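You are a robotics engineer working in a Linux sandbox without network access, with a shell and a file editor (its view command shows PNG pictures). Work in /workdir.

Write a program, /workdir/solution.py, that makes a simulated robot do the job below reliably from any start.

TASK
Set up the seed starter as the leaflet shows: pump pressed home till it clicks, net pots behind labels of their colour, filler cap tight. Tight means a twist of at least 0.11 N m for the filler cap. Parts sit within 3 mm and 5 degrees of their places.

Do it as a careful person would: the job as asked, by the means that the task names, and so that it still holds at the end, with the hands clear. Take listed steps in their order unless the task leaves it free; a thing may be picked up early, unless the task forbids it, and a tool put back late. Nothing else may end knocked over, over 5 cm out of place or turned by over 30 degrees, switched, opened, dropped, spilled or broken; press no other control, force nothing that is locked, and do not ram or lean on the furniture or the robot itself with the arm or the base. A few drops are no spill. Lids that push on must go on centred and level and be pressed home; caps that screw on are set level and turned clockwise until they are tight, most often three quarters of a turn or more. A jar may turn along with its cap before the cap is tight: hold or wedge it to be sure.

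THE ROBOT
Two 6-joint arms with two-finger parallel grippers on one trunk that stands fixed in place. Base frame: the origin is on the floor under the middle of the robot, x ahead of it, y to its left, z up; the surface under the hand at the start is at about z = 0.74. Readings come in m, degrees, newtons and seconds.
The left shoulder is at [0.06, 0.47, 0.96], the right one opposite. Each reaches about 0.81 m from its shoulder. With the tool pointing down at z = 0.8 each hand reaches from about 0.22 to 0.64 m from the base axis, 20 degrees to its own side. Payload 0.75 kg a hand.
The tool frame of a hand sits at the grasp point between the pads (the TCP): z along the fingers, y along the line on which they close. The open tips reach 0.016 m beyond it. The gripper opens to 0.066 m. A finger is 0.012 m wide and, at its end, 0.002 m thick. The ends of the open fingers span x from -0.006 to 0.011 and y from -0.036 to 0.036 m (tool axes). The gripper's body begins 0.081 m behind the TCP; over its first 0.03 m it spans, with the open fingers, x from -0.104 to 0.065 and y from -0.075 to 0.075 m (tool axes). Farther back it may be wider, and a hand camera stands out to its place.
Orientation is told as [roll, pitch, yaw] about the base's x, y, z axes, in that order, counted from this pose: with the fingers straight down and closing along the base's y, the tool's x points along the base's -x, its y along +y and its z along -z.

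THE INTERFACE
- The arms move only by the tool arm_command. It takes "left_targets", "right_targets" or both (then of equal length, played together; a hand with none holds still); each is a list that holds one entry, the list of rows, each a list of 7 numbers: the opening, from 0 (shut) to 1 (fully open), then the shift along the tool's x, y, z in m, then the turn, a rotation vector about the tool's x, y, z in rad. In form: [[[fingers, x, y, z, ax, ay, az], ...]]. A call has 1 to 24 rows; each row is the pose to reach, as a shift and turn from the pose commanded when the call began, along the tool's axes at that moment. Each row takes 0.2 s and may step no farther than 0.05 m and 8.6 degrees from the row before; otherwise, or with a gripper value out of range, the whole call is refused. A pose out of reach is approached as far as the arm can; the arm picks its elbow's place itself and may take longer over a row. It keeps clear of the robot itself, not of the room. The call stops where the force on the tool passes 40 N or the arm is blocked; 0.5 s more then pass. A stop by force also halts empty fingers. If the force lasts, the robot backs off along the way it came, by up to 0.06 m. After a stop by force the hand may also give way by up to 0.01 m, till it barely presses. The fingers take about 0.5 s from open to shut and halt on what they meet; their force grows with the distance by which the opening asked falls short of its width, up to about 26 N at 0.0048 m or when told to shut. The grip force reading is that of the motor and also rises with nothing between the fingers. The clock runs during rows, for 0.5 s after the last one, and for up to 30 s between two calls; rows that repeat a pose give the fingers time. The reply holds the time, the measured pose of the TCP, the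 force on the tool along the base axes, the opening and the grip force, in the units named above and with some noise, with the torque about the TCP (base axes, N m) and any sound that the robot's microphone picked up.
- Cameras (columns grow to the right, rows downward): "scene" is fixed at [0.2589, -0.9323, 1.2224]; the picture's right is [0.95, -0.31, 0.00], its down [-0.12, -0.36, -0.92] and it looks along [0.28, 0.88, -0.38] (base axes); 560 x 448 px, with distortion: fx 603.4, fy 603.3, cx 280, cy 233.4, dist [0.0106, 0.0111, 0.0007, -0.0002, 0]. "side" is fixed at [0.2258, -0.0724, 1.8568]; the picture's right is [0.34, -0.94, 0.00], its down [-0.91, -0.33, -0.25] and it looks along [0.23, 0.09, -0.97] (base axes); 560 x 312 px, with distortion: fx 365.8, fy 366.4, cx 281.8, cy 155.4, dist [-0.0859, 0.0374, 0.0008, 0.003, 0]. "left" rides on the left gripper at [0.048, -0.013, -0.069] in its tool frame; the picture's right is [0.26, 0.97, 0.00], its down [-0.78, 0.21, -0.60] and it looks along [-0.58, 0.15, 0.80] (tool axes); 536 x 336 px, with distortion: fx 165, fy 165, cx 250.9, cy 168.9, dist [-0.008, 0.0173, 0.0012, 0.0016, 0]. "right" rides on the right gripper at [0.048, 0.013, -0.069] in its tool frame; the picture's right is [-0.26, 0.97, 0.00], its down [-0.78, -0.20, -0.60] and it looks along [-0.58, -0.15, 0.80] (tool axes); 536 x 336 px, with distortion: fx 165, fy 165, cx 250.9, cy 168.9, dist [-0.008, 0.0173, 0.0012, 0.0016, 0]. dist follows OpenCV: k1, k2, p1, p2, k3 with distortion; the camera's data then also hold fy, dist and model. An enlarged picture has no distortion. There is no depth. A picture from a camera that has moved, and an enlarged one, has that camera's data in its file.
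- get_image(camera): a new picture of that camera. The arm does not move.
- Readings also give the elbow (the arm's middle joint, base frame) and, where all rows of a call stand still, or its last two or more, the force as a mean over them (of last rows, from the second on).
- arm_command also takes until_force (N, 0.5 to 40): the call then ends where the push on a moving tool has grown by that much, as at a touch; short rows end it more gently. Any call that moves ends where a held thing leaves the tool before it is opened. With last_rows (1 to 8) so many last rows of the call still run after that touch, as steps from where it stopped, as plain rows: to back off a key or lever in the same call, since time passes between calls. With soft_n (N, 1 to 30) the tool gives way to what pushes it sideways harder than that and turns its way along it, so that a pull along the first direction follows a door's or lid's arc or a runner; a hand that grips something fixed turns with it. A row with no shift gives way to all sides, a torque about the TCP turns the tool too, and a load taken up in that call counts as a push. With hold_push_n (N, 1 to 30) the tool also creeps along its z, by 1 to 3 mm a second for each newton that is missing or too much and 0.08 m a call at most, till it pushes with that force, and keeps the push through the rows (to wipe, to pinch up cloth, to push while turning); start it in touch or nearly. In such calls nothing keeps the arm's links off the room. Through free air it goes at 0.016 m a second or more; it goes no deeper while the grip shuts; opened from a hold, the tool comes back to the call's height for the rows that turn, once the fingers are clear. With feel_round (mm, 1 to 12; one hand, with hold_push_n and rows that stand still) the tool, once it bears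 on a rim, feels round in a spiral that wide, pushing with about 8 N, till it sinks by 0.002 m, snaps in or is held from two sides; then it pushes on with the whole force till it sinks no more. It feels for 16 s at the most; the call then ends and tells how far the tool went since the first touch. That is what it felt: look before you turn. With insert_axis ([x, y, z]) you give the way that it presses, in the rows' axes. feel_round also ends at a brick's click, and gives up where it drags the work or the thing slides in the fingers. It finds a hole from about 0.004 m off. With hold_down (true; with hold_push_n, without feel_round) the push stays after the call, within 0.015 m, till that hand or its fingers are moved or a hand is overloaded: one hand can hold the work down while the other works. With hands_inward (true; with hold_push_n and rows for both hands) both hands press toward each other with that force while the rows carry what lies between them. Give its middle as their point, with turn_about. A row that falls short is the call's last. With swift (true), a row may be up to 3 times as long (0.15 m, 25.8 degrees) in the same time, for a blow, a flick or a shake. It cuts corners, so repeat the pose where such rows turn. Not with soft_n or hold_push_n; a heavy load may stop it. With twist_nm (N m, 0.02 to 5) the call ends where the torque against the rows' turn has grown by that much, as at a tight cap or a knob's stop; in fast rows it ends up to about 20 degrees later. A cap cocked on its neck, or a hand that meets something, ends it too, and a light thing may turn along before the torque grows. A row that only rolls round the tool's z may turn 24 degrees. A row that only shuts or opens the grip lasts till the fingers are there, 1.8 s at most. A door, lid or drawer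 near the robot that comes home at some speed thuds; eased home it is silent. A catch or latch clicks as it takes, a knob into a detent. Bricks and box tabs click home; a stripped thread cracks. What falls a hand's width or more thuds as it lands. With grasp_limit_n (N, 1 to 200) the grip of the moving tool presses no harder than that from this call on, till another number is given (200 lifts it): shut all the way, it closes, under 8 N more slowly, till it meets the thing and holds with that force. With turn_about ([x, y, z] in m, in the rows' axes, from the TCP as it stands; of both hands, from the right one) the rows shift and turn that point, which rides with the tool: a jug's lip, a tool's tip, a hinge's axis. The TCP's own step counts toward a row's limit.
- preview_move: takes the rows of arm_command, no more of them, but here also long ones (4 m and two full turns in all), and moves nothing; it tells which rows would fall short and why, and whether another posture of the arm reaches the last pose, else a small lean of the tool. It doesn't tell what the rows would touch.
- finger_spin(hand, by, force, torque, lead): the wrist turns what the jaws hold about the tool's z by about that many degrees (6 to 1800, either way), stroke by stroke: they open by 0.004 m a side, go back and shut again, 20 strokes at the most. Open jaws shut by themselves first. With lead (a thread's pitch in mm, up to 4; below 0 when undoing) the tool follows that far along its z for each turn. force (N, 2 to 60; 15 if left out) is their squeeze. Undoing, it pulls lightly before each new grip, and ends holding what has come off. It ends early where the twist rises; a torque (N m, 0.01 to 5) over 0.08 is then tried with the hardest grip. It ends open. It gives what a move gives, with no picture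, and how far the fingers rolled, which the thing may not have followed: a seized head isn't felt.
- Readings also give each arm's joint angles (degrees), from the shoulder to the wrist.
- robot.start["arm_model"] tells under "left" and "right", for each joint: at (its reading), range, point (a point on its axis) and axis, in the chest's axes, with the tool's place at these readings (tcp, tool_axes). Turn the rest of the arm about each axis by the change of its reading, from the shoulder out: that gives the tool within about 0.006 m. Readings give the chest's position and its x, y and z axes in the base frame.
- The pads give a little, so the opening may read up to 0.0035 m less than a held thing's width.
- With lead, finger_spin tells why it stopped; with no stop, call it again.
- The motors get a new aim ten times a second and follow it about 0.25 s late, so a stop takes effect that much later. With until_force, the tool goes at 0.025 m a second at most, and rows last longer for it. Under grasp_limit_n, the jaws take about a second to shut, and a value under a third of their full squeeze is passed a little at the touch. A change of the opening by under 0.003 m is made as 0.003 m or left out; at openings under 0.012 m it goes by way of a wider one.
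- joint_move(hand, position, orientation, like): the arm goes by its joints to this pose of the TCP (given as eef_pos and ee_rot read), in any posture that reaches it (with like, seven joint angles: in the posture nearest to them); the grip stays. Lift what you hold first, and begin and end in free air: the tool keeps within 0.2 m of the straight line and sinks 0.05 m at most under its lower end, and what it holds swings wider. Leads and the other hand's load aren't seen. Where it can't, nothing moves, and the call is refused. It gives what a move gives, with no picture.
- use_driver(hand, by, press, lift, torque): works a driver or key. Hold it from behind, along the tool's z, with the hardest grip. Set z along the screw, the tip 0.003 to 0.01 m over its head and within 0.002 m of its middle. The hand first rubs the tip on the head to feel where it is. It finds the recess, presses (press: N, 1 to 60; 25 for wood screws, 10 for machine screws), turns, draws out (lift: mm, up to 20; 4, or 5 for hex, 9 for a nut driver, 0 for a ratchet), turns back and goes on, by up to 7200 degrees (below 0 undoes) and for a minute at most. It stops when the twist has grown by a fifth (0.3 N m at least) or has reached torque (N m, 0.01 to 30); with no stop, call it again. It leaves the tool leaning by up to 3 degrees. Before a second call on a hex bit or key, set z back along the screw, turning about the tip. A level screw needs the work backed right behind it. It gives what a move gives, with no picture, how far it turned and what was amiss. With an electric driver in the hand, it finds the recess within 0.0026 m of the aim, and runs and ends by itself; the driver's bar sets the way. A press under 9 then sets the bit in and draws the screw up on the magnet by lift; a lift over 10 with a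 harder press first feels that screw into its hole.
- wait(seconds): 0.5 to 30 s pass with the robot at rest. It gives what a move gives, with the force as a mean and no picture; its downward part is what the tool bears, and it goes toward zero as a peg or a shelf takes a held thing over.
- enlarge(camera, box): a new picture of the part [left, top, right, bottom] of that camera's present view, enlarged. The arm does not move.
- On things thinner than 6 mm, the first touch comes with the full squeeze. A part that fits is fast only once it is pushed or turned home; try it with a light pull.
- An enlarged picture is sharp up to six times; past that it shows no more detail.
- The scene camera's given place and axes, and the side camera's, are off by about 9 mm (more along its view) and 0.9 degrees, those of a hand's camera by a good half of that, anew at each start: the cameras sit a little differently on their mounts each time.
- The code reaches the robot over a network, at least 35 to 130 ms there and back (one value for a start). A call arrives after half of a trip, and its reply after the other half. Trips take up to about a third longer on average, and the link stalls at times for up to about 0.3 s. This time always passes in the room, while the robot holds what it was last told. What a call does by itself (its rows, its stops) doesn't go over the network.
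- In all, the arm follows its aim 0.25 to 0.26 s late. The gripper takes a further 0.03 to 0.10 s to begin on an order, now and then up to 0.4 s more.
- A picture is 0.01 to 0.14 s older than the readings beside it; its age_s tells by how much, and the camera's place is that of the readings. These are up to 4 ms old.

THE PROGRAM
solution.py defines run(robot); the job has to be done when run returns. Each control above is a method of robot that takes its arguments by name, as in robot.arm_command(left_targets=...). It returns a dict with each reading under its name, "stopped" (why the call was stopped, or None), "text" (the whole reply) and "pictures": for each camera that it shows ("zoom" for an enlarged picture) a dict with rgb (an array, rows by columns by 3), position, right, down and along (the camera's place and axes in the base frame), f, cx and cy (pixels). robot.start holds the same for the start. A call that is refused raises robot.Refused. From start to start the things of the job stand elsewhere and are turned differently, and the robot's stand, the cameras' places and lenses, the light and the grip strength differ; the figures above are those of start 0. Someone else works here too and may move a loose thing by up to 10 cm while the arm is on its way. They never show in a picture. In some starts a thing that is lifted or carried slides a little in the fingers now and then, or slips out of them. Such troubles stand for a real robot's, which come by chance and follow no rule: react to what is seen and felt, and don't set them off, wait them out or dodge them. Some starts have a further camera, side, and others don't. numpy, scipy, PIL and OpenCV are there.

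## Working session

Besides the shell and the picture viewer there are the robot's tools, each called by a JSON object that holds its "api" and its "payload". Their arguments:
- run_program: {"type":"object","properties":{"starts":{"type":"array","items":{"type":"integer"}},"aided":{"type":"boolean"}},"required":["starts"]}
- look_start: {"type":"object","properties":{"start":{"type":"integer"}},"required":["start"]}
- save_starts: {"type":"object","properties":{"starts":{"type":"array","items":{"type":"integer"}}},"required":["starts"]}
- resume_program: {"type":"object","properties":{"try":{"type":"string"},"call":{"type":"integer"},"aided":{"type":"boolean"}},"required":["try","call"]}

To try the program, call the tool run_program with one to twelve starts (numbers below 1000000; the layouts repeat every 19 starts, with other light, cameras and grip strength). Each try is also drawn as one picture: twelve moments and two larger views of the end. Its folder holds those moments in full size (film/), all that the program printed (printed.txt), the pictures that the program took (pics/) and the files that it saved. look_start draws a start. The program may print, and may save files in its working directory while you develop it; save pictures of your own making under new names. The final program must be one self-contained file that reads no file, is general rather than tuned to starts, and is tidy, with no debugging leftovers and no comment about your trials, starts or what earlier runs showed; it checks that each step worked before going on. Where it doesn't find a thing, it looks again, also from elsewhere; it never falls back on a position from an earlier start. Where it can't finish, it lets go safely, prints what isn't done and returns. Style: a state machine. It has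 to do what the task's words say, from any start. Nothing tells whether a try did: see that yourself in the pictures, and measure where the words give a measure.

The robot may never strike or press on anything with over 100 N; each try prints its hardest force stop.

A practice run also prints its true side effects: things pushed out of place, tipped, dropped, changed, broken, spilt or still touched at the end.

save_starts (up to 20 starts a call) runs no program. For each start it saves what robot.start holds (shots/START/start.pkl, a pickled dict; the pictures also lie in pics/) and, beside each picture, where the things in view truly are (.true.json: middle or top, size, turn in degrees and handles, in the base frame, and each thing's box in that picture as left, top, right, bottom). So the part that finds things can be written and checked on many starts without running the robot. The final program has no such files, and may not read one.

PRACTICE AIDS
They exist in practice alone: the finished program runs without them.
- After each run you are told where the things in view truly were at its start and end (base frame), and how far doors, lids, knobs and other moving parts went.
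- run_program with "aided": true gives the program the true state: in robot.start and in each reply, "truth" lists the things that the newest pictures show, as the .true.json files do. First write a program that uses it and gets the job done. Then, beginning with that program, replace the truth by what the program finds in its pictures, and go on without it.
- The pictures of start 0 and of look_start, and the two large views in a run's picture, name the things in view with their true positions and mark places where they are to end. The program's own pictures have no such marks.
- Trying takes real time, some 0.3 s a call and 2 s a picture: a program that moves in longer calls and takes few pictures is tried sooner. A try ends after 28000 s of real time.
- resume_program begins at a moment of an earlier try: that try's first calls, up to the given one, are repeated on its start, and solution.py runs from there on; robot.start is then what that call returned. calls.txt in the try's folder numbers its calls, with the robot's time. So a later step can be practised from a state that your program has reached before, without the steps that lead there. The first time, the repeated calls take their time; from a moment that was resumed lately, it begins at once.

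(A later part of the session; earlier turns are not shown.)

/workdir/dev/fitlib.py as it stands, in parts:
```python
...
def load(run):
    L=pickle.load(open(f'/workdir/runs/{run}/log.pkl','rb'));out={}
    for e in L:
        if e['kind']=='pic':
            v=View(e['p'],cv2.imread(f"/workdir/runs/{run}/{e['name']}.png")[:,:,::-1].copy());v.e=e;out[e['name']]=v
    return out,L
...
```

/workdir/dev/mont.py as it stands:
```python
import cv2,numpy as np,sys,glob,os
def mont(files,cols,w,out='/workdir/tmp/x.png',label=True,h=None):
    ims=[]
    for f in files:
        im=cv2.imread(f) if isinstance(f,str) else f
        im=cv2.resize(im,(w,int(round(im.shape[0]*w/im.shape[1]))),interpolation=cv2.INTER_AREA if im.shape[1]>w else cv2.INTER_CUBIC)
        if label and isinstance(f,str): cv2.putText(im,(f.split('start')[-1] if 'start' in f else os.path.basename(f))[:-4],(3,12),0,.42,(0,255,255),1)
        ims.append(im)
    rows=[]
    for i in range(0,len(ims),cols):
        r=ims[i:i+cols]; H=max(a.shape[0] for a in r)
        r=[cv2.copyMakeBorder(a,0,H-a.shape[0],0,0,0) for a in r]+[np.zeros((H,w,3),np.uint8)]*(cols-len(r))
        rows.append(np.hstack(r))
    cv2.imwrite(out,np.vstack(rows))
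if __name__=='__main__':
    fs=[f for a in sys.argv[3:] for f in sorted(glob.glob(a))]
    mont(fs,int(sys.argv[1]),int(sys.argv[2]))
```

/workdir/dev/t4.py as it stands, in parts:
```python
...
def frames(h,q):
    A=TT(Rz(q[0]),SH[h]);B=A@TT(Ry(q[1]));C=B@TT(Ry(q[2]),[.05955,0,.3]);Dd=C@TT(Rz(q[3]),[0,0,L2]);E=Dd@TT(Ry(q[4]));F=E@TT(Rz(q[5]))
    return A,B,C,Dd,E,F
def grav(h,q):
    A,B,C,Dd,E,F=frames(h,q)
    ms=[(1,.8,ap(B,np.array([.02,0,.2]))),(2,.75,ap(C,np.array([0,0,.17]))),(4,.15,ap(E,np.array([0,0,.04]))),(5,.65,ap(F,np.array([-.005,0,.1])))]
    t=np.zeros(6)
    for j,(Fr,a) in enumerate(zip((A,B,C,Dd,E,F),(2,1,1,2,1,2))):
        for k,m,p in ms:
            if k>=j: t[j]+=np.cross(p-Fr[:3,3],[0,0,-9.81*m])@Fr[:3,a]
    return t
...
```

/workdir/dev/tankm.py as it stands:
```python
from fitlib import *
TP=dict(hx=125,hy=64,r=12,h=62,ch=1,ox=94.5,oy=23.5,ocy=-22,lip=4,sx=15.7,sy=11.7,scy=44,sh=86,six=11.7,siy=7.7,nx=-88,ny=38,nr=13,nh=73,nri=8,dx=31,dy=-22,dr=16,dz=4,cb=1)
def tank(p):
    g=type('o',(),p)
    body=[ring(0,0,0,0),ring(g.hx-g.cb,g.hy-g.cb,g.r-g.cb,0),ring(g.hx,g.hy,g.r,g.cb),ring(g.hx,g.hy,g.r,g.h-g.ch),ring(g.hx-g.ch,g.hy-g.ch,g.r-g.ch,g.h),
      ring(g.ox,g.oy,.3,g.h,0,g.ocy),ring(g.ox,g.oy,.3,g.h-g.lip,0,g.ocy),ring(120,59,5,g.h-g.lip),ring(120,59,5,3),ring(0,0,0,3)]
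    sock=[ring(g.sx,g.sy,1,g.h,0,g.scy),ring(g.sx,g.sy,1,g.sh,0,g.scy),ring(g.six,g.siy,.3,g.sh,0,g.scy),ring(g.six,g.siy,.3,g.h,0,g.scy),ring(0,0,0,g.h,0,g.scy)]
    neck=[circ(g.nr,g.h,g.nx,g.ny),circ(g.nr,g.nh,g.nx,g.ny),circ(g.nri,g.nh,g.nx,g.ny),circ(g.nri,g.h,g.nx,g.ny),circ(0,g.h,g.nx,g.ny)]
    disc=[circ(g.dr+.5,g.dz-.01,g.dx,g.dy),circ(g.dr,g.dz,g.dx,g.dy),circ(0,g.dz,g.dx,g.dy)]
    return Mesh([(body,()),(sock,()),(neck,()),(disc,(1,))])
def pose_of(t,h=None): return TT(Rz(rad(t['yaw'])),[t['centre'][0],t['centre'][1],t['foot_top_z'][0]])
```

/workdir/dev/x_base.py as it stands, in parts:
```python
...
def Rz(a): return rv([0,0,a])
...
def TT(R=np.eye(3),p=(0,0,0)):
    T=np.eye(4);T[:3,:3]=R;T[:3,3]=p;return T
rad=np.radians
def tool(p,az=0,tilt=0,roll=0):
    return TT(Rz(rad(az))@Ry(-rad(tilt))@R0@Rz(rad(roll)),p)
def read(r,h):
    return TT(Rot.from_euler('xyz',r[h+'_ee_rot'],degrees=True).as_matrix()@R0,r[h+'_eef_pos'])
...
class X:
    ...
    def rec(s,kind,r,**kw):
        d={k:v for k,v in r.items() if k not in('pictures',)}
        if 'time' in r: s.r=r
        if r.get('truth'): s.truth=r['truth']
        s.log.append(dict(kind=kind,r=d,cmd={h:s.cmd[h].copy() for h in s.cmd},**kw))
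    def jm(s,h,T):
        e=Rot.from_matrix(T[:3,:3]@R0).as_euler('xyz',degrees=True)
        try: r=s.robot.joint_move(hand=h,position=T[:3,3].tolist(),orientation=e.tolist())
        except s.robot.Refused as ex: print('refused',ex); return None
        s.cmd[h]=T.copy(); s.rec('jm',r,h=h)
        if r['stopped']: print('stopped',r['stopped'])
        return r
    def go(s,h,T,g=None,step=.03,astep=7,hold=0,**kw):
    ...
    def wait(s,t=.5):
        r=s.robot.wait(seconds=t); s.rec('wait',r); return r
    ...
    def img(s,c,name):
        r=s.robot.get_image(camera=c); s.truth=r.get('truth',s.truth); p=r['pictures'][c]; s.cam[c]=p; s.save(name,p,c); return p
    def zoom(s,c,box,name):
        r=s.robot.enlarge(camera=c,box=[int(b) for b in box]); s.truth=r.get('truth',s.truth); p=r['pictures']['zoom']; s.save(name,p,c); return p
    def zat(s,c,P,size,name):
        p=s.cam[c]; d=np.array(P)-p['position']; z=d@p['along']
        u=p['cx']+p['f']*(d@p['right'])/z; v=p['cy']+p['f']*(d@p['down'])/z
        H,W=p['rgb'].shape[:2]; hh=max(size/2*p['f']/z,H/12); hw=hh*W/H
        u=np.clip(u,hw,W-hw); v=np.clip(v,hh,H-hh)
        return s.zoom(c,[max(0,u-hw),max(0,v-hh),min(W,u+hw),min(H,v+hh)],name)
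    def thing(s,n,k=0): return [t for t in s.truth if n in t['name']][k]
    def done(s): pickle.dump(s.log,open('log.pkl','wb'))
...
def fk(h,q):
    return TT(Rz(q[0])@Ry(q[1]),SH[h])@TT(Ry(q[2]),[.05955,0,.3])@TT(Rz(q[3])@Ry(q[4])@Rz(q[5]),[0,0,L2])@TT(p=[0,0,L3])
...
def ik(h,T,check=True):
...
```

```bash
cd /workdir/dev
cat > t5.py <<'E'
from t4 import *
import matplotlib
E
cat > t5.py <<'E'
from t4 import *
for run in('006_start1','006_start7','006_start16'):
    for h in('left','right'):
        d=[e for e in D if e['run']==run and e['h']==h and e['qprev'] is not None]
        Q=np.array([ik(h,e['tcp'],False) for e in d]);C=np.array([ik(h,e['cmd'],False) for e in d]);G=np.array([grav(h,q) for q in Q]);S=Q-np.array([e['qprev'] for e in d])
        E=np.degrees(Q-C);print(run,h)
        for j in range(6):
            m=(abs(S[:,j])>.05)&(abs(E[:,j])<10);A=np.c_[np.ones(m.sum()),np.sign(S[m,j]),G[m,j]];x=np.linalg.lstsq(A,E[m,j])[0]
            print('  ',j,x,np.std(E[m,j]-A@x).round(2),'g range',G[:,j].min().round(2),G[:,j].max().round(2),end=';\n' if j%2 else ';')
E
export OMP_NUM_THREADS=1 OPENBLAS_NUM_THREADS=1; python3 t5.py
cat > x3.py <<'E'
def run(robot):
    x=X(robot); t=x.thing('tank'); C=np.array(t['centre']); h='left'
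    x.jm('right',tool([.25,-.6,1.05],-30))
    W=TT(Rz(rad(t['yaw'])),[C[0],C[1],.748])
    off=rad([.96,.17,.6,-2.35,2.14,-3.67])
    def cmd(T): return fk(h,ik(h,T,False)-off)
    def st(n):
        r=x.r; print(n,r['left_eef_pos'],r['left_ee_rot'],r['left_contact_force'],r.get('left_mean force'),r['left_ft_torque'],r['left_gripper_width'],r['left_gripper_force'],[k for k in r if 'sound' in k])
    p=(W@[0,-.055,.055,1])[:3]
    G=tool(p,-90,32,0); print(ik(h,G))
    A=G.copy();A[:3,3]+=[0,0,.06]
    B=A.copy();B[:3,3]+=[-.05,.03,.06]
    x.jm(h,cmd(B)); x.go(h,cmd(A),g=.65); st('above'); x.img(h,'a')
    x.go(h,cmd(G),step=.01); st('down'); x.img(h,'b'); x.img('scene','s0'); x.zat('scene',p,.25,'s1')
    x.go(h,cmd(G),g=0,hold=3); st('shut'); x.img(h,'c'); x.wait(1); st('w')
    A=G.copy();A[:3,3]+=[0,0,.05]
    x.go(h,cmd(A),step=.005); x.wait(1); st('lift'); x.zat('scene',p,.35,'s2'); print(x.thing('tank'))
    A[:3,3]+=[0,-.0,0]
    A=TT(p=[-.0,-.065,0])@A
    x.go(h,cmd(A),step=.005); x.wait(1); st('moved');x.zat('scene',p,.35,'s3'); print(x.thing('tank'))
    x.go(h,cmd(TT(p=[0,0,-.05])@A),step=.005); st('set'); x.go(h,x.cmd[h],g=.6,hold=3); x.go(h,cmd(TT(p=[0,0,.05])@A)); x.zat('scene',p,.35,'s4')
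    x.done()
E
cd ..; python3 - <<'E'
import sys; sys.path.insert(0,'dev')
from x_base import *
for tilt in (30,40,50):
  for dy in (0,-.065):
    print(tilt,dy,ik('left',tool([.521,.053+dy,.803],-90,tilt)))
E
cat dev/x_base.py dev/x3.py > solution.py
```

```text
006_start1 left
   0 [ 0.02 -0.12  0.  ] 0.15 g range 0.0 0.0;   1 [-0.14 -0.66  0.18] 0.14 g range 4.17 8.95;
   2 [-0.15 -0.39  0.19] 0.21 g range 3.57 3.89;   3 [-0.02 -0.14  0.68] 0.16 g range -0.27 0.49;
   4 [ 0.08 -0.13  0.15] 0.2 g range 0.02 0.48;   5 [-0.12 -0.12  2.  ] 0.19 g range -0.02 0.02;
006_start1 right
   0 [-0.04 -0.17  0.  ] 0.14 g range 0.0 0.0;   1 [ 0.11 -0.74  0.14] 0.14 g range 5.6 8.85;
   2 [ 3.96 -0.43 -0.88] 0.18 g range 3.56 3.98;   3 [ 0.02 -0.06  1.05] 0.16 g range -0.37 0.32;
   4 [-0.12 -0.12  0.94] 0.21 g range 0.08 0.48;   5 [-0.06 -0.19  1.39] 0.15 g range -0.02 0.02;
006_start7 left
   0 [ 0.03 -0.09  0.  ] 0.14 g range 0.0 0.0;   1 [ 0.21 -0.66  0.12] 0.13 g range 5.48 8.97;
   2 [-2.31 -0.37  0.78] 0.24 g range 3.47 4.04;   3 [ 0.06 -0.03  1.19] 0.2 g range -0.47 0.4;
   4 [-0.05 -0.09  0.49] 0.22 g range -0.1 0.48;   5 [-0.09 -0.09  6.73] 0.21 g range -0.02 0.02;
006_start7 right
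   0 [-0.01 -0.08  0.  ] 0.15 g range 0.0 0.0;   1 [ 0.03 -0.7   0.16] 0.12 g range 5.76 9.16;
   2 [ 2.95 -0.45 -0.65] 0.21 g range 3.55 3.96;   3 [ 0.06 -0.11  0.79] 0.16 g range -0.33 0.45;
   4 [-0.02 -0.07  1.39] 0.2 g range -0.05 0.4;   5 [ 0.08 -0.41 -0.63] 0.14 g range -0.02 0.02;
006_start16 left
   0 [-0.01  0.    0.  ] 0.15 g range 0.0 0.0;   1 [-0.43 -0.75  0.21] 0.16 g range 5.39 8.99;
   2 [-0.71 -0.36  0.32] 0.31 g range 3.37 3.95;   3 [ 0.01 -0.16  0.74] 0.14 g range -0.35 0.37;
   4 [-0.02 -0.02  1.  ] 0.26 g range -0.03 0.39;   5 [-0.15 -0.15  1.01] 0.18 g range -0.01 0.02;
006_start16 right
   0 [-0.01 -0.05  0.  ] 0.15 g range 0.0 0.0;   1 [ 0.23 -0.73  0.12] 0.09 g range 6.7 8.97;
   2 [-2.23 -0.45  0.76] 0.17 g range 3.52 4.01;   3 [ 0.   -0.08  0.84] 0.14 g range -0.47 0.47;
   4 [-0.04 -0.07  0.26] 0.17 g range -0.06 0.42;   5 [-0.08 -0.24  4.78] 0.12 g range -0.02 0.02;
30 0 [-0.60260029  0.95785061  0.98096073 -0.52812695  0.9569901   1.22366235]
30 -0.065 None
40 0 [-0.55939494  0.93084398  1.10821725 -0.79953112  0.86303265  1.4750431 ]
40 -0.065 [-0.65435861  1.09735415  0.77048081 -0.68996634  0.92940195  1.24336232]
50 0 [-0.52011422  0.93509043  1.19368527 -1.09358657  0.84557151  1.75164305]
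50 -0.065 [-0.61986905  1.06934055  0.91525657 -0.9895812   0.84207374  1.52537108]
```

```bash
cd /workdir; sed -i 's/G=tool(p,-90,32,0)/G=tool(p,-90,45,0)/; s/TT(p=\[-.0,-.065,0\])/TT(p=[.056,.01,0])/' dev/x3.py; cat dev/x_base.py dev/x3.py > solution.py
```

```text
(no output)
```

{"api": "run_program", "payload": {"starts": [1], "aided": true}}

```text
start 1: the program ran to its end; ended at 26 s after 21 calls; force stops 0; side effects: none; picture: runs/007_start1/film.png
truly, at the start (base frame, m): seed starter tank middle [0.576, 0.053, 0.791], turned -90.0 degrees; grow deck middle [0.439, 0.054, 0.756], turned -90.0 degrees; green net pot middle [0.522, 0.302, 0.77], turned -153.0 degrees; peat cone middle [0.561, 0.248, 0.772], turned -89.0 degrees; sprouting dome middle [0.257, 0.025, 0.759], turned -117.0 degrees; purple net pot middle [0.51, 0.384, 0.77], turned -90.0 degrees; peat cone middle [0.635, 0.326, 0.772], turned -122.0 degrees; sprouting dome middle [0.469, -0.139, 0.767], turned -63.0 degrees; orange net pot middle [0.509, 0.234, 0.77], turned -90.0 degrees; peat cone middle [0.668, 0.406, 0.772], turned -166.0 degrees; sprouting dome middle [0.447, -0.242, 0.767], turned -171.0 degrees; lamp post middle [0.523, -0.126, 0.819], turned -90.0 degrees; lamp hood middle [0.577, -0.321, 0.759], turned -85.0 degrees; water pump middle [0.434, 0.229, 0.771], turned -90.0 degrees; filler cap middle [0.435, 0.319, 0.756], turned -90.0 degrees; green potting mat middle [0.544, 0.053, 0.751], turned -90.0 degrees
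truly, at the end (base frame, m): seed starter tank middle [0.629, 0.066, 0.791], turned -90.0 degrees; grow deck middle [0.439, 0.054, 0.756], turned -90.0 degrees; green net pot middle [0.522, 0.302, 0.77], turned -153.0 degrees; peat cone middle [0.561, 0.248, 0.772], turned -89.0 degrees; sprouting dome middle [0.257, 0.025, 0.759], turned -117.0 degrees; purple net pot middle [0.51, 0.384, 0.77], turned -90.0 degrees; peat cone middle [0.635, 0.326, 0.772], turned -122.0 degrees; sprouting dome middle [0.469, -0.139, 0.767], turned -63.0 degrees; orange net pot middle [0.509, 0.234, 0.77], turned -90.0 degrees; peat cone middle [0.668, 0.406, 0.772], turned -166.0 degrees; sprouting dome middle [0.447, -0.242, 0.767], turned -171.0 degrees; lamp post middle [0.523, -0.126, 0.819], turned -90.0 degrees; lamp hood middle [0.577, -0.321, 0.759], turned -85.0 degrees; water pump middle [0.434, 0.229, 0.771], turned -90.0 degrees; filler cap middle [0.435, 0.319, 0.756], turned -90.0 degrees; green potting mat middle [0.544, 0.053, 0.751], turned -90.0 degrees
[-0.53912779  0.92938073  1.15570715 -0.94660153  0.84477594  1.61330383]
above [0.5193, 0.0509, 0.8515] [6.3, -42.5, -97.6] [-4.2, 3.4, 0.7] None [-0.03, -0.03, 0.02] 0.0429 0.1 []
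down [0.5215, 0.0499, 0.796] [6.7, -42.8, -97.7] [0.9, 0.4, 1.1] None [0.02, 0.04, -0.02] 0.0429 0.0 []
shut [0.5181, 0.0487, 0.7939] [5.8, -42.7, -97.4] [-2.6, 2.6, 4.5] [-2.54, 1.55, 2.84] [0.12, 0.54, -0.02] 0.0158 32.8 []
w [0.5182, 0.0487, 0.7938] [5.8, -42.7, -97.4] [-3.0, 3.8, 4.0] [-3.67, 2.52, 4.22] [0.15, 0.49, 0.0] 0.0158 33.3 []
lift [0.5104, 0.0554, 0.7947] [2.1, -40.3, -95.5] [11.3, -7.7, -13.5] [11.9, -7.76, -13.61] [0.06, 0.07, -0.18] 0.0155 32.6 []
{'name': 'seed starter tank', 'centre': [0.57, 0.057, 0.791], 'size': [0.25, 0.128, 0.086], 'yaw': -92.0, 'tilt': 0, 'foot_top_z': [0.748, 0.834]}
moved [0.5679, 0.0641, 0.8162] [2.5, -40.8, -95.1] [-8.3, 4.1, -10.0] [-8.49, 4.36, -9.14] [-0.04, 0.54, 0.02] 0.0158 32.8 []
{'name': 'seed starter tank', 'centre': [0.626, 0.068, 0.81], 'size': [0.25, 0.128, 0.086], 'yaw': -91.0, 'tilt': 2, 'foot_top_z': [0.763, 0.856]}
set [0.5709, 0.061, 0.7942] [3.7, -42.5, -96.0] [-17.9, 14.1, 10.7] None [0.11, 0.56, -0.14] 0.0158 33.2 []
```

```bash
cd /workdir; python3 dev/mont.py 4 420 'runs/007_start1/[abc].png' 'runs/007_start1/s[0-4].png'
```

```text
(no output)
```

View /workdir/tmp/x.png

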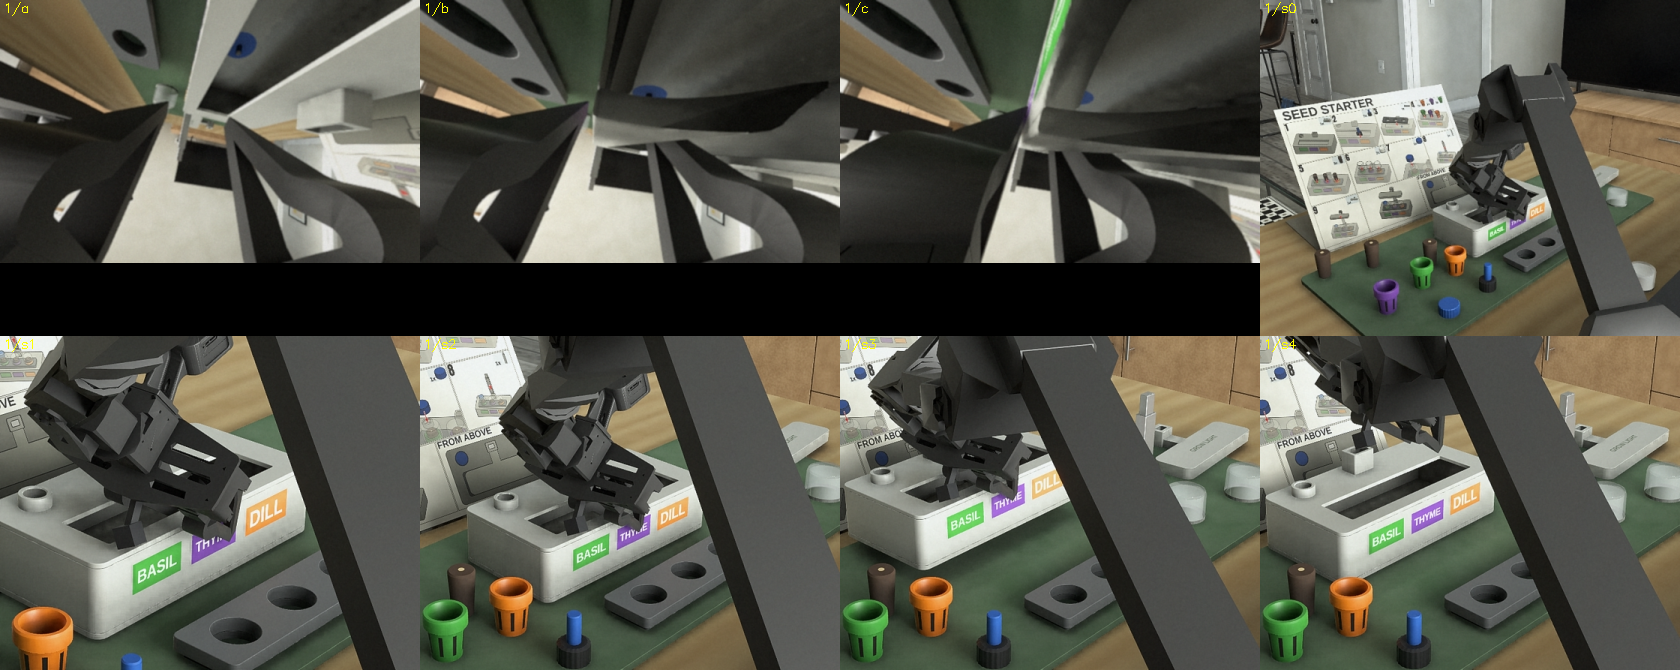

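```bash
cd /workdir
cat > dev/x4.py <<'E'
def run(robot):
    x=X(robot); h='right'
    x.jm('left',tool([.25,.6,1.05],30))
    T0=tool([.33,-.03,.95],0,0,0); x.jm(h,T0); q0=ik(h,T0); x.wait(2)
    for j in range(6):
        q=q0.copy(); st=[.15,.3,.25,.15,.15,.15][j]; 
        for d in [1]*10+[-1]*14+[1]*4:
            q[j]+=rad(st)*d; x.go(h,fk(h,q)); x.log[-1]['j']=j
        x.wait(3); x.log[-1]['j']=j
    # contact tests on the bare table
    p=[.28,-.4,.80]; x.jm(h,tool([.28,-.4,.9])); x.go(h,tool(p),g=0,hold=2)
    for z in np.arange(.77,.69,-.01):
        r=x.go(h,tool([.28,-.4,z]),hold=2); print(round(z,3),r['right_eef_pos'],r['right_ee_rot'],r['right_contact_force'],r['right_gripper_width'])
        if r['stopped']: break
    x.go(h,tool([.28,-.4,.8])); 
    r=x.go(h,tool([.28,-.4,.7]),step=.005,until_force=8); print(r['text'])
    for i in range(2):
        r=robot.arm_command(right_targets=[[[0,0,0,-.02,0,0,0]]]); x.rec('raw',r); print(r['right_eef_pos'],r['right_ee_rot'],r['right_contact_force'])
    x.jm(h,tool([.28,-.4,.9]))
    # gripper portraits
    x.g[h]=1
    for i,(az,tilt,roll) in enumerate([(0,0,0),(0,0,90),(0,0,-90),(0,0,170)]):
        T=tool([.4,.12,.95],45,20,roll); x.jm(h,T); x.go(h,T,hold=2); x.img('scene',f'g{i}'); x.zat('scene',T[:3,3]-T[:3,2]*.09,.28,f'g{i}z'); x.zat('scene',T[:3,3]-T[:3,2]*.02,.1,f'g{i}zz')
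    for g in(1,.5,.2,0):
        x.go(h,T,g=g,hold=3); x.img(h,f'f{g}'); x.zoom(h,[140,90,364,230],f'f{g}z'); print(g,x.r['right_gripper_width'])
    x.done()
E
cat dev/x_base.py dev/x4.py > solution.py
```

```text
(no output)
```

{"api": "run_program", "payload": {"starts": [1]}}

```text
start 1: the program ran to its end; ended at 199 s after 220 calls; force stops 1, the hardest at 50 N; side effects: none; picture: runs/008_start1/film.png
truly, at the start (base frame, m): seed starter tank middle [0.576, 0.053, 0.791], turned -90.0 degrees; grow deck middle [0.439, 0.054, 0.756], turned -90.0 degrees; green net pot middle [0.522, 0.302, 0.77], turned -153.0 degrees; peat cone middle [0.561, 0.248, 0.772], turned -89.0 degrees; sprouting dome middle [0.257, 0.025, 0.759], turned -117.0 degrees; purple net pot middle [0.51, 0.384, 0.77], turned -90.0 degrees; peat cone middle [0.635, 0.326, 0.772], turned -122.0 degrees; sprouting dome middle [0.469, -0.139, 0.767], turned -63.0 degrees; orange net pot middle [0.509, 0.234, 0.77], turned -90.0 degrees; peat cone middle [0.668, 0.406, 0.772], turned -166.0 degrees; sprouting dome middle [0.447, -0.242, 0.767], turned -171.0 degrees; lamp post middle [0.523, -0.126, 0.819], turned -90.0 degrees; lamp hood middle [0.577, -0.321, 0.759], turned -85.0 degrees; water pump middle [0.434, 0.229, 0.771], turned -90.0 degrees; filler cap middle [0.435, 0.319, 0.756], turned -90.0 degrees; green potting mat middle [0.544, 0.053, 0.751], turned -90.0 degrees
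truly, at the end (base frame, m): seed starter tank middle [0.576, 0.053, 0.791], turned -90.0 degrees; grow deck middle [0.439, 0.054, 0.756], turned -90.0 degrees; green net pot middle [0.522, 0.302, 0.77], turned -153.0 degrees; peat cone middle [0.561, 0.248, 0.772], turned -89.0 degrees; sprouting dome middle [0.257, 0.025, 0.759], turned -117.0 degrees; purple net pot middle [0.51, 0.384, 0.77], turned -90.0 degrees; peat cone middle [0.635, 0.326, 0.772], turned -122.0 degrees; sprouting dome middle [0.469, -0.139, 0.767], turned -63.0 degrees; orange net pot middle [0.509, 0.234, 0.77], turned -90.0 degrees; peat cone middle [0.668, 0.406, 0.772], turned -166.0 degrees; sprouting dome middle [0.447, -0.242, 0.767], turned -171.0 degrees; lamp post middle [0.523, -0.126, 0.819], turned -90.0 degrees; lamp hood middle [0.577, -0.321, 0.759], turned -85.0 degrees; water pump middle [0.434, 0.229, 0.771], turned -90.0 degrees; filler cap middle [0.435, 0.319, 0.756], turned -90.0 degrees; green potting mat middle [0.544, 0.053, 0.751], turned -90.0 degrees
0.77 [0.2796, -0.3997, 0.77] [-0.2, 0.1, 0.2] [-0.3, 0.9, 1.4] 0.0
0.76 [0.2795, -0.4, 0.7596] [-0.2, 0.0, 0.2] [0.8, 0.6, 1.9] 0.0
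stopped stopped in row 3 (right hand): the force on the tool passed its limit at 50 N (the readings are from after the stop); the commanded pose is now the measured one
0.75 [0.2799, -0.399, 0.7564] [-0.3, -0.2, 0.6] [-0.4, 0.4, 0.7] 0.0
stopped stopped in row 13 (right hand): the force on the tool changed by as much as was asked; the commanded pose now lies on the row's line, as far along as the tool got
time: 169.5
left_eef_pos: [0.2486, 0.5996, 1.0465]
left_ee_rot: [0.1, 0.8, 30.1]
left_contact_force: [0.2, -0.2, -0.2]
left_ft_torque: [-0.04, -0.01, -0.02]
left_gripper_width: 0.066
left_gripper_force: 0.1
left_joint angles: [-34.3, -24.1, 0.0, 116.4, -0.2, 88.5, -4.2]
left_elbow: [0.0041, 0.4318, 1.258]
right_eef_pos: [0.2818, -0.3998, 0.7562]
right_ee_rot: [-0.1, -0.4, 0.2]
right_contact_force: [-1.9, 1.2, 3.8]
right_ft_torque: [0.03, 0.08, 0.01]
right_gripper_width: 0.0
right_gripper_force: 0.1
right_joint angles: [17.8, 13.6, 0.0, 146.3, -0.7, 19.8, 18.2]
right_elbow: [0.1819, -0.431, 1.238]
right joints allow a turn about the tool's z of: [160.0, -190.0]
chest position: [-0.0001, 0.0001, 0.9601]
chest axes: [[1.0, 0.0, 0.0001], [0.0, 1.0, -0.0001], [-0.0001, 0.0001, 1.0]]
stops so far: 1, the hardest at 50 N
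stopped in row 13 (right hand): the force on the tool changed by as much as was asked; the commanded pose now lies on the row's line, as far along as the tool got
[0.281, -0.4001, 0.7738] [-0.3, -0.2, 0.2] [1.2, 0.3, -1.2]
[0.2777, -0.4013, 0.7923] [-0.4, 0.2, 0.2] [-0.1, -0.7, -1.7]
refused it found no way there; nothing moved
refused it found no way there; nothing moved
refused it found no way there; nothing moved
refused it found no way there; nothing moved
1 0.066
0.5 0.033
0.2 0.0129
0 0.0
```

```bash
cd /workdir; python3 dev/mont.py 4 480 'runs/008_start1/g?z.png' 'runs/008_start1/g?zz.png' 'runs/008_start1/f*z.png'; cd dev; cat > t6.py <<'E'
from t4 import *
L=pickle.load(open('/workdir/runs/008_start1/log.pkl','rb'));h='right'
for j in range(6):
    E=[e for e in L if e.get('j')==j];q=np.degrees([ik(h,read(e['r'],h),False) for e in E]);c=np.degrees([ik(h,e['cmd'][h],False) for e in E])
    print(j,'cmd',(c-c[-1])[:,j]);print('  act',(q-c[-1])[:,j])
E
python3 t6.py
```

```text
0 cmd [ 0.15  0.3   0.45  0.6   0.75  0.9   1.05  1.2   1.35  1.5   1.35  1.2   1.05  0.9   0.75  0.6   0.45  0.3   0.15 -0.   -0.15 -0.3  -0.45 -0.6  -0.45 -0.3  -0.15  0.
  0.  ]
  act [-0.07 -0.08  0.14  0.35  0.48  0.61  0.88  0.97  1.05  1.17  1.17  1.18  1.19  1.16  1.12  1.01  0.81  0.58  0.48  0.36  0.24  0.   -0.1  -0.31 -0.31 -0.32 -0.32 -0.31
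 -0.31]
1 cmd [ 0.3  0.6  0.9  1.2  1.5  1.8  2.1  2.4  2.7  3.   2.7  2.4  2.1  1.8  1.5  1.2  0.9  0.6  0.3  0.  -0.3 -0.6 -0.9 -1.2 -0.9 -0.6 -0.3  0.   0. ]
  act [1.41 1.44 1.49 1.8  1.84 2.1  2.59 2.64 3.12 3.51 3.52 3.52 3.5  3.49 3.46 3.37 2.87 2.39 2.26 1.86 1.59 1.34 0.73 0.45 0.45 0.4  0.44 0.46 0.47]
2 cmd [ 0.25  0.5   0.75  1.    1.25  1.5   1.75  2.    2.25  2.5   2.25  2.    1.75  1.5   1.25  1.    0.75  0.5   0.25  0.   -0.25 -0.5  -0.75 -1.   -0.75 -0.5  -0.25  0.
  0.  ]
  act [0.88 1.06 1.23 1.35 1.74 2.12 2.29 2.38 2.78 3.22 3.19 2.52 2.54 2.55 2.56 1.95 1.8  1.57 1.48 1.2  0.62 0.62 0.54 0.19 0.27 0.65 0.75 0.84 0.8 ]
3 cmd [ 0.15  0.3   0.45  0.6   0.75  0.9   1.05  1.2   1.35  1.5   1.35  1.2   1.05  0.9   0.75  0.6   0.45  0.3   0.15  0.   -0.15 -0.3  -0.45 -0.6  -0.45 -0.3  -0.15  0.
  0.  ]
  act [-0.03 -0.03 -0.03  0.48  0.57  0.57  1.04  1.04  1.04  1.5   1.5   1.31  1.31  1.    1.    0.73  0.5   0.42  0.14  0.14 -0.08 -0.09 -0.34 -0.39 -0.39 -0.39 -0.39 -0.34
 -0.31]
4 cmd [ 0.15  0.3   0.45  0.6   0.75  0.9   1.05  1.2   1.35  1.5   1.35  1.2   1.05  0.9   0.75  0.6   0.45  0.3   0.15  0.   -0.15 -0.3  -0.45 -0.6  -0.45 -0.3  -0.15  0.
  0.  ]
  act [ 0.24  0.21  0.1   0.48  0.61  0.6   1.1   1.11  1.11  1.44  1.18  1.19  0.7   0.9   0.8   0.45  0.47  0.46  0.15  0.17 -0.54 -0.53 -0.53 -0.5  -0.56 -0.56 -0.56 -0.14
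 -0.08]
5 cmd [ 0.15  0.3   0.45  0.6   0.75  0.9   1.05  1.2   1.35  1.5   1.35  1.2   1.05  0.9   0.75  0.6   0.45  0.3   0.15  0.   -0.15 -0.3  -0.45 -0.6  -0.45 -0.3  -0.15  0.
  0.  ]
  act [-0.01 -0.01  0.01  0.   -0.   -0.    0.84  0.84  1.07  1.07  1.06  1.05  1.01  1.    0.82  0.83  0.82  0.82  0.6   0.62 -0.08 -0.09 -0.09 -0.08 -0.08 -0.09 -0.19 -0.19
 -0.19]
```

View /workdir/tmp/x.png

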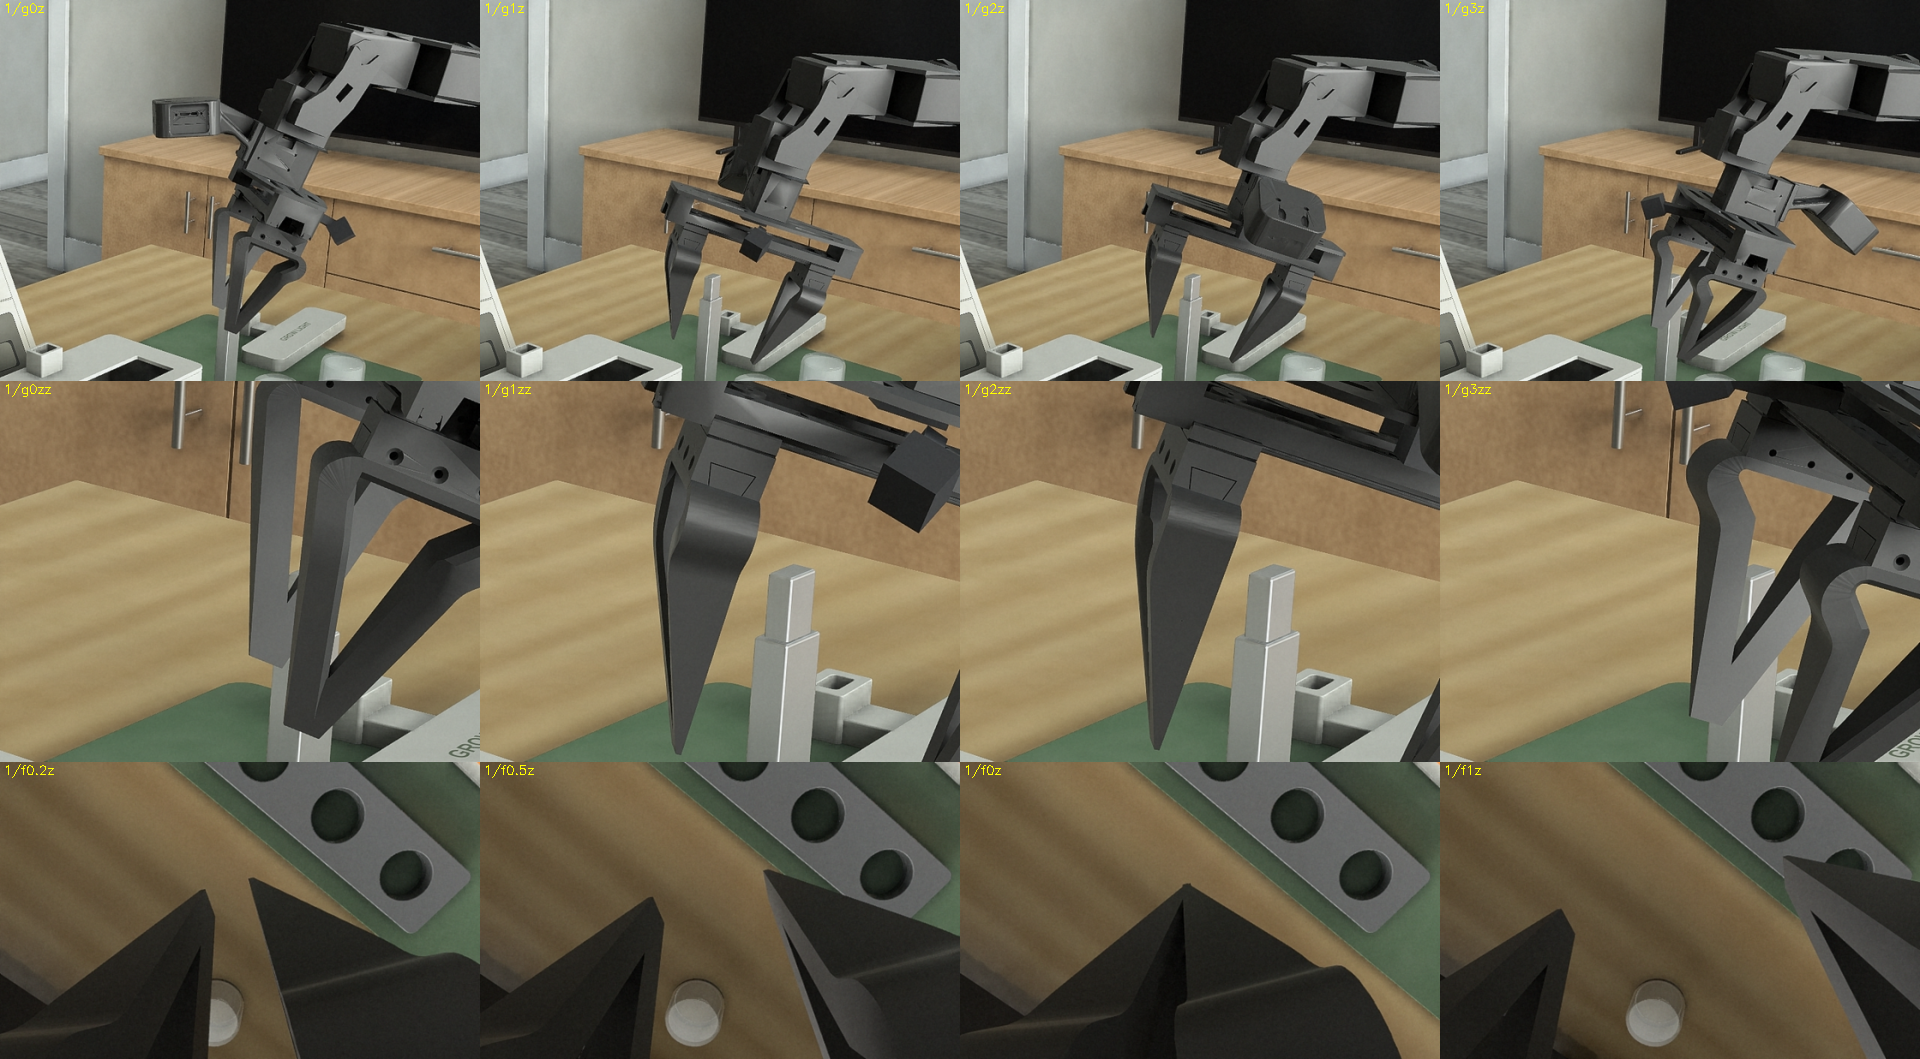

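```bash
cd /workdir/dev; cat > t7.py <<'E'
from t4 import *
def jac(h,q):
    F=frames(h,q);p=fk(h,q)[:3,3]
    return np.array([np.r_[np.cross(f[:3,a],p-f[:3,3]),f[:3,a]] for f,a in zip(F,(2,1,1,2,1,2))]).T
def tau(r,h):
    q=ik(h,read(r,h),False);return jac(h,q).T@np.r_[r[h+'_contact_force'],r[h+'_ft_torque']]
if __name__=='__main__':
  L=pickle.load(open('/workdir/runs/008_start1/log.pkl','rb'));h='right'
  for j in (0,1,2,3,5):
    E=[e for e in L if e.get('j')==j];q=np.degrees([ik(h,read(e['r'],h),False) for e in E]);c=np.degrees([ik(h,e['cmd'][h],False) for e in E]);t=np.array([tau(e['r'],h) for e in E])
    print(j,'q-c',(q-c)[:,j][:24]);print('  tau',t[:,j][:24]); print('  others range',np.ptp(q,axis=0))
  L=pickle.load(open('/workdir/runs/007_start1/log.pkl','rb'));h='left'
  for e in L:
    if e['kind'] in('go','wait'):
        q=ik(h,read(e['r'],h),False);print(np.degrees(q-ik(h,e['cmd'][h],False)),tau(e['r'],h),grav(h,q)[1:5])
E
python3 t7.py
```

```text
0 q-c [-0.22 -0.38 -0.31 -0.25 -0.27 -0.29 -0.17 -0.23 -0.3  -0.33 -0.18 -0.02  0.14  0.26  0.37  0.41  0.36  0.28  0.33  0.36  0.39  0.3   0.35  0.29]
  tau [ 0.23  0.04  0.22 -0.18  0.01 -0.39  0.   -0.33  0.57 -0.38  0.05  0.26 -0.44  0.16 -0.27  0.58  0.4  -0.03  0.53  0.35  0.52  0.06  0.37  0.11]
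  others range [1.51 0.36 0.34 0.28 0.42 0.44]
1 q-c [1.11 0.84 0.59 0.6  0.34 0.3  0.49 0.24 0.42 0.51 0.82 1.12 1.4  1.69 1.96 2.17 1.97 1.79 1.96 1.86 1.89 1.94 1.63 1.65]
  tau [ 0.01  0.16 -0.47  0.45 -0.88 -0.25  0.56 -0.71 -0.52 -0.18 -0.44 -0.41  0.87 -0.11 -0.13  0.3   0.25 -0.49  0.3   0.23  0.41  0.42 -0.37 -0.2 ]
  others range [0.17 3.12 0.44 0.35 0.69 0.28]
2 q-c [0.63 0.56 0.48 0.35 0.49 0.62 0.54 0.38 0.53 0.72 0.94 0.52 0.79 1.05 1.31 0.95 1.05 1.07 1.23 1.2  0.87 1.12 1.29 1.19]
  tau [ 0.47  0.6  -0.58 -0.6  -0.59  0.09 -0.28  0.68 -0.93  0.65  0.96  1.2  -0.21  0.54  0.51  0.4   0.88  1.04  1.23  1.35  1.27  0.94  1.03 -0.02]
  others range [0.1  0.39 3.04 0.29 1.16 0.12]
3 q-c [-0.18 -0.33 -0.48 -0.12 -0.18 -0.33 -0.01 -0.16 -0.31  0.    0.15  0.11  0.26  0.1   0.25  0.13  0.05  0.12 -0.01  0.14  0.07  0.21  0.11  0.21]
  tau [ 0.04 -0.08 -0.12 -0.01  0.04 -0.04 -0.14 -0.17 -0.26  0.12  0.18  0.01  0.    0.15  0.21 -0.1   0.04 -0.01 -0.07  0.01 -0.07 -0.06 -0.04  0.  ]
  others range [0.08 0.12 0.3  1.9  0.61 0.1 ]
5 q-c [-0.16 -0.31 -0.44 -0.6  -0.75 -0.9  -0.21 -0.36 -0.28 -0.43 -0.29 -0.15 -0.04  0.1   0.07  0.23  0.37  0.52  0.45  0.62  0.07  0.21  0.36  0.52]
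  tau [ 0.04 -0.03 -0.04 -0.08 -0.04 -0.04 -0.07 -0.02 -0.04 -0.05 -0.05 -0.05 -0.01  0.02  0.02  0.04 -0.01  0.06  0.05 -0.01  0.05  0.05  0.05  0.05]
  others range [0.05 0.13 0.38 0.27 0.56 1.26]
[-0.04  0.55  1.19  0.02 -0.13  0.32] [-0.18  0.11  1.15  0.22  0.83  0.01] [8.81 3.57 0.38 0.06]
[ 0.01  0.49  0.52 -0.14 -0.16 -0.04] [ 0.54 -0.72 -0.49 -0.06 -0.14 -0.01] [8.97 3.41 0.36 0.01]
[-0.2   0.68  0.5   0.01  0.28 -0.41] [ 0.08 -1.64  0.07 -0.32  0.91 -0.35] [8.97 3.4  0.36 0.  ]
[-0.19  0.71  0.46  0.01  0.29 -0.42] [ 0.48 -1.19  0.5  -0.11  0.94 -0.33] [8.97 3.4  0.36 0.  ]
[-0.25  5.14  0.76  0.44 -0.46  0.88] [ 1.08  5.53  0.24  0.72 -2.09  0.18] [8.93 3.39 0.36 0.01]
[-0.22  5.09  0.85  0.42 -0.33  0.85] [ 1.04  5.96  0.42  0.62 -2.13  0.09] [8.92 3.38 0.36 0.01]
[-0.18  2.06  2.08  1.    0.49 -0.18] [-1.42  7.96  6.23  1.07  2.62 -0.37] [9.57 3.68 0.41 0.08]
[-0.15  2.15  1.95  1.    0.57 -0.26] [-1.27  8.18  6.1   1.09  2.35 -0.37] [9.58 3.68 0.41 0.08]
[ 0.04  0.31  0.93  0.25  1.82 -1.  ] [-0.26 -2.62  2.26 -0.    4.16 -0.28] [9.63 3.65 0.42 0.06]
[ 0.05  0.55  0.77  0.23  0.02 -0.13] [ 0.64 -1.59  0.06  0.13  0.78 -0.15] [9.66 3.66 0.41 0.08]
[-0.03  2.63  0.51  0.39  0.09 -0.12] [0.05 1.19 0.71 0.23 0.13 0.01] [9.6  3.8  0.43 0.14]
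```

```bash
cd /workdir
cat >> dev/x_base.py <<'E'
def rows_to(s,h,Ts,**kw):
    rows=[]
    for T in Ts:
        D=np.linalg.inv(s.cmd[h])@T; rows.append([float(v) for v in (s.g[h],*D[:3,3],*Rot.from_matrix(D[:3,:3]).as_rotvec())])
    r=s.robot.arm_command(**{h+'_targets':[rows]},**kw); s.cmd[h]=Ts[-1].copy(); s.rec('rows',r,h=h)
    if r['stopped']: print(r['stopped'])
    return r
X.rows=rows_to
E
cat > dev/x5.py <<'E'
def run(robot):
    x=X(robot); h='right'; rng=np.random.default_rng(0)
    x.jm('left',tool([.25,.6,1.05],30))
    T0=tool([.31,-.0,.92],0,0,0); x.jm(h,T0); q0=ik(h,T0); x.wait(1)
    for mode in 'ABCD':
        for i in range(40):
            q=q0+rad(rng.uniform(-1,1,6)*[.9,2,1.2,.8,.8,1]); T=fk(h,q)
            if mode=='A': x.rows(h,[T])
            if mode=='B': x.rows(h,[T@TT(Rz(rad(3))),T])
            if mode=='C': x.rows(h,[T,T,T,T])
            if mode=='D':
                a=rad(np.array([.6,1.5,.8,.4,.4,.6]))
                x.rows(h,[fk(h,q+a*k) for k in(1.3,1.3,-1.1,-1.1,.9,.9,-.7,-.7,.5,.5)]+[T])
            x.log[-1]['m']=mode; x.wait(.5); x.log[-1]['m']=mode+'w'
    x.done()
E
cat dev/x_base.py dev/x5.py > solution.py; cat > dev/t8.py <<'E'
from t4 import *
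import glob
for f in sorted(glob.glob('/workdir/runs/009*/log.pkl')):
  L=pickle.load(open(f,'rb'));h='right';print(f)
  for m in 'ABCD':
    E=[e for e in L if e.get('m')==m+'w'];q=np.degrees([ik(h,read(e['r'],h),False) for e in E]);c=np.degrees([ik(h,e['cmd'][h],False) for e in E])
    q1=np.degrees([ik(h,read(e['r'],h),False) for e in L if e.get('m')==m]);out=[]
    for j in range(6):
        f=lambda x:np.clip(q[:-1,j],c[1:,j]+x[0]-x[1],c[1:,j]+x[0]+x[1])-q[1:,j]
        x=least_squares(f,[np.mean(q[:,j]-c[:,j]),.2]).x;out.append('%.2f %.2f (%.2f)'%(*x,f(x).std()))
    print(m,' | '.join(out),'settle',(q-q1).std(0),'raw',(q-c).std(0))
E
```

```text
(no output)
```

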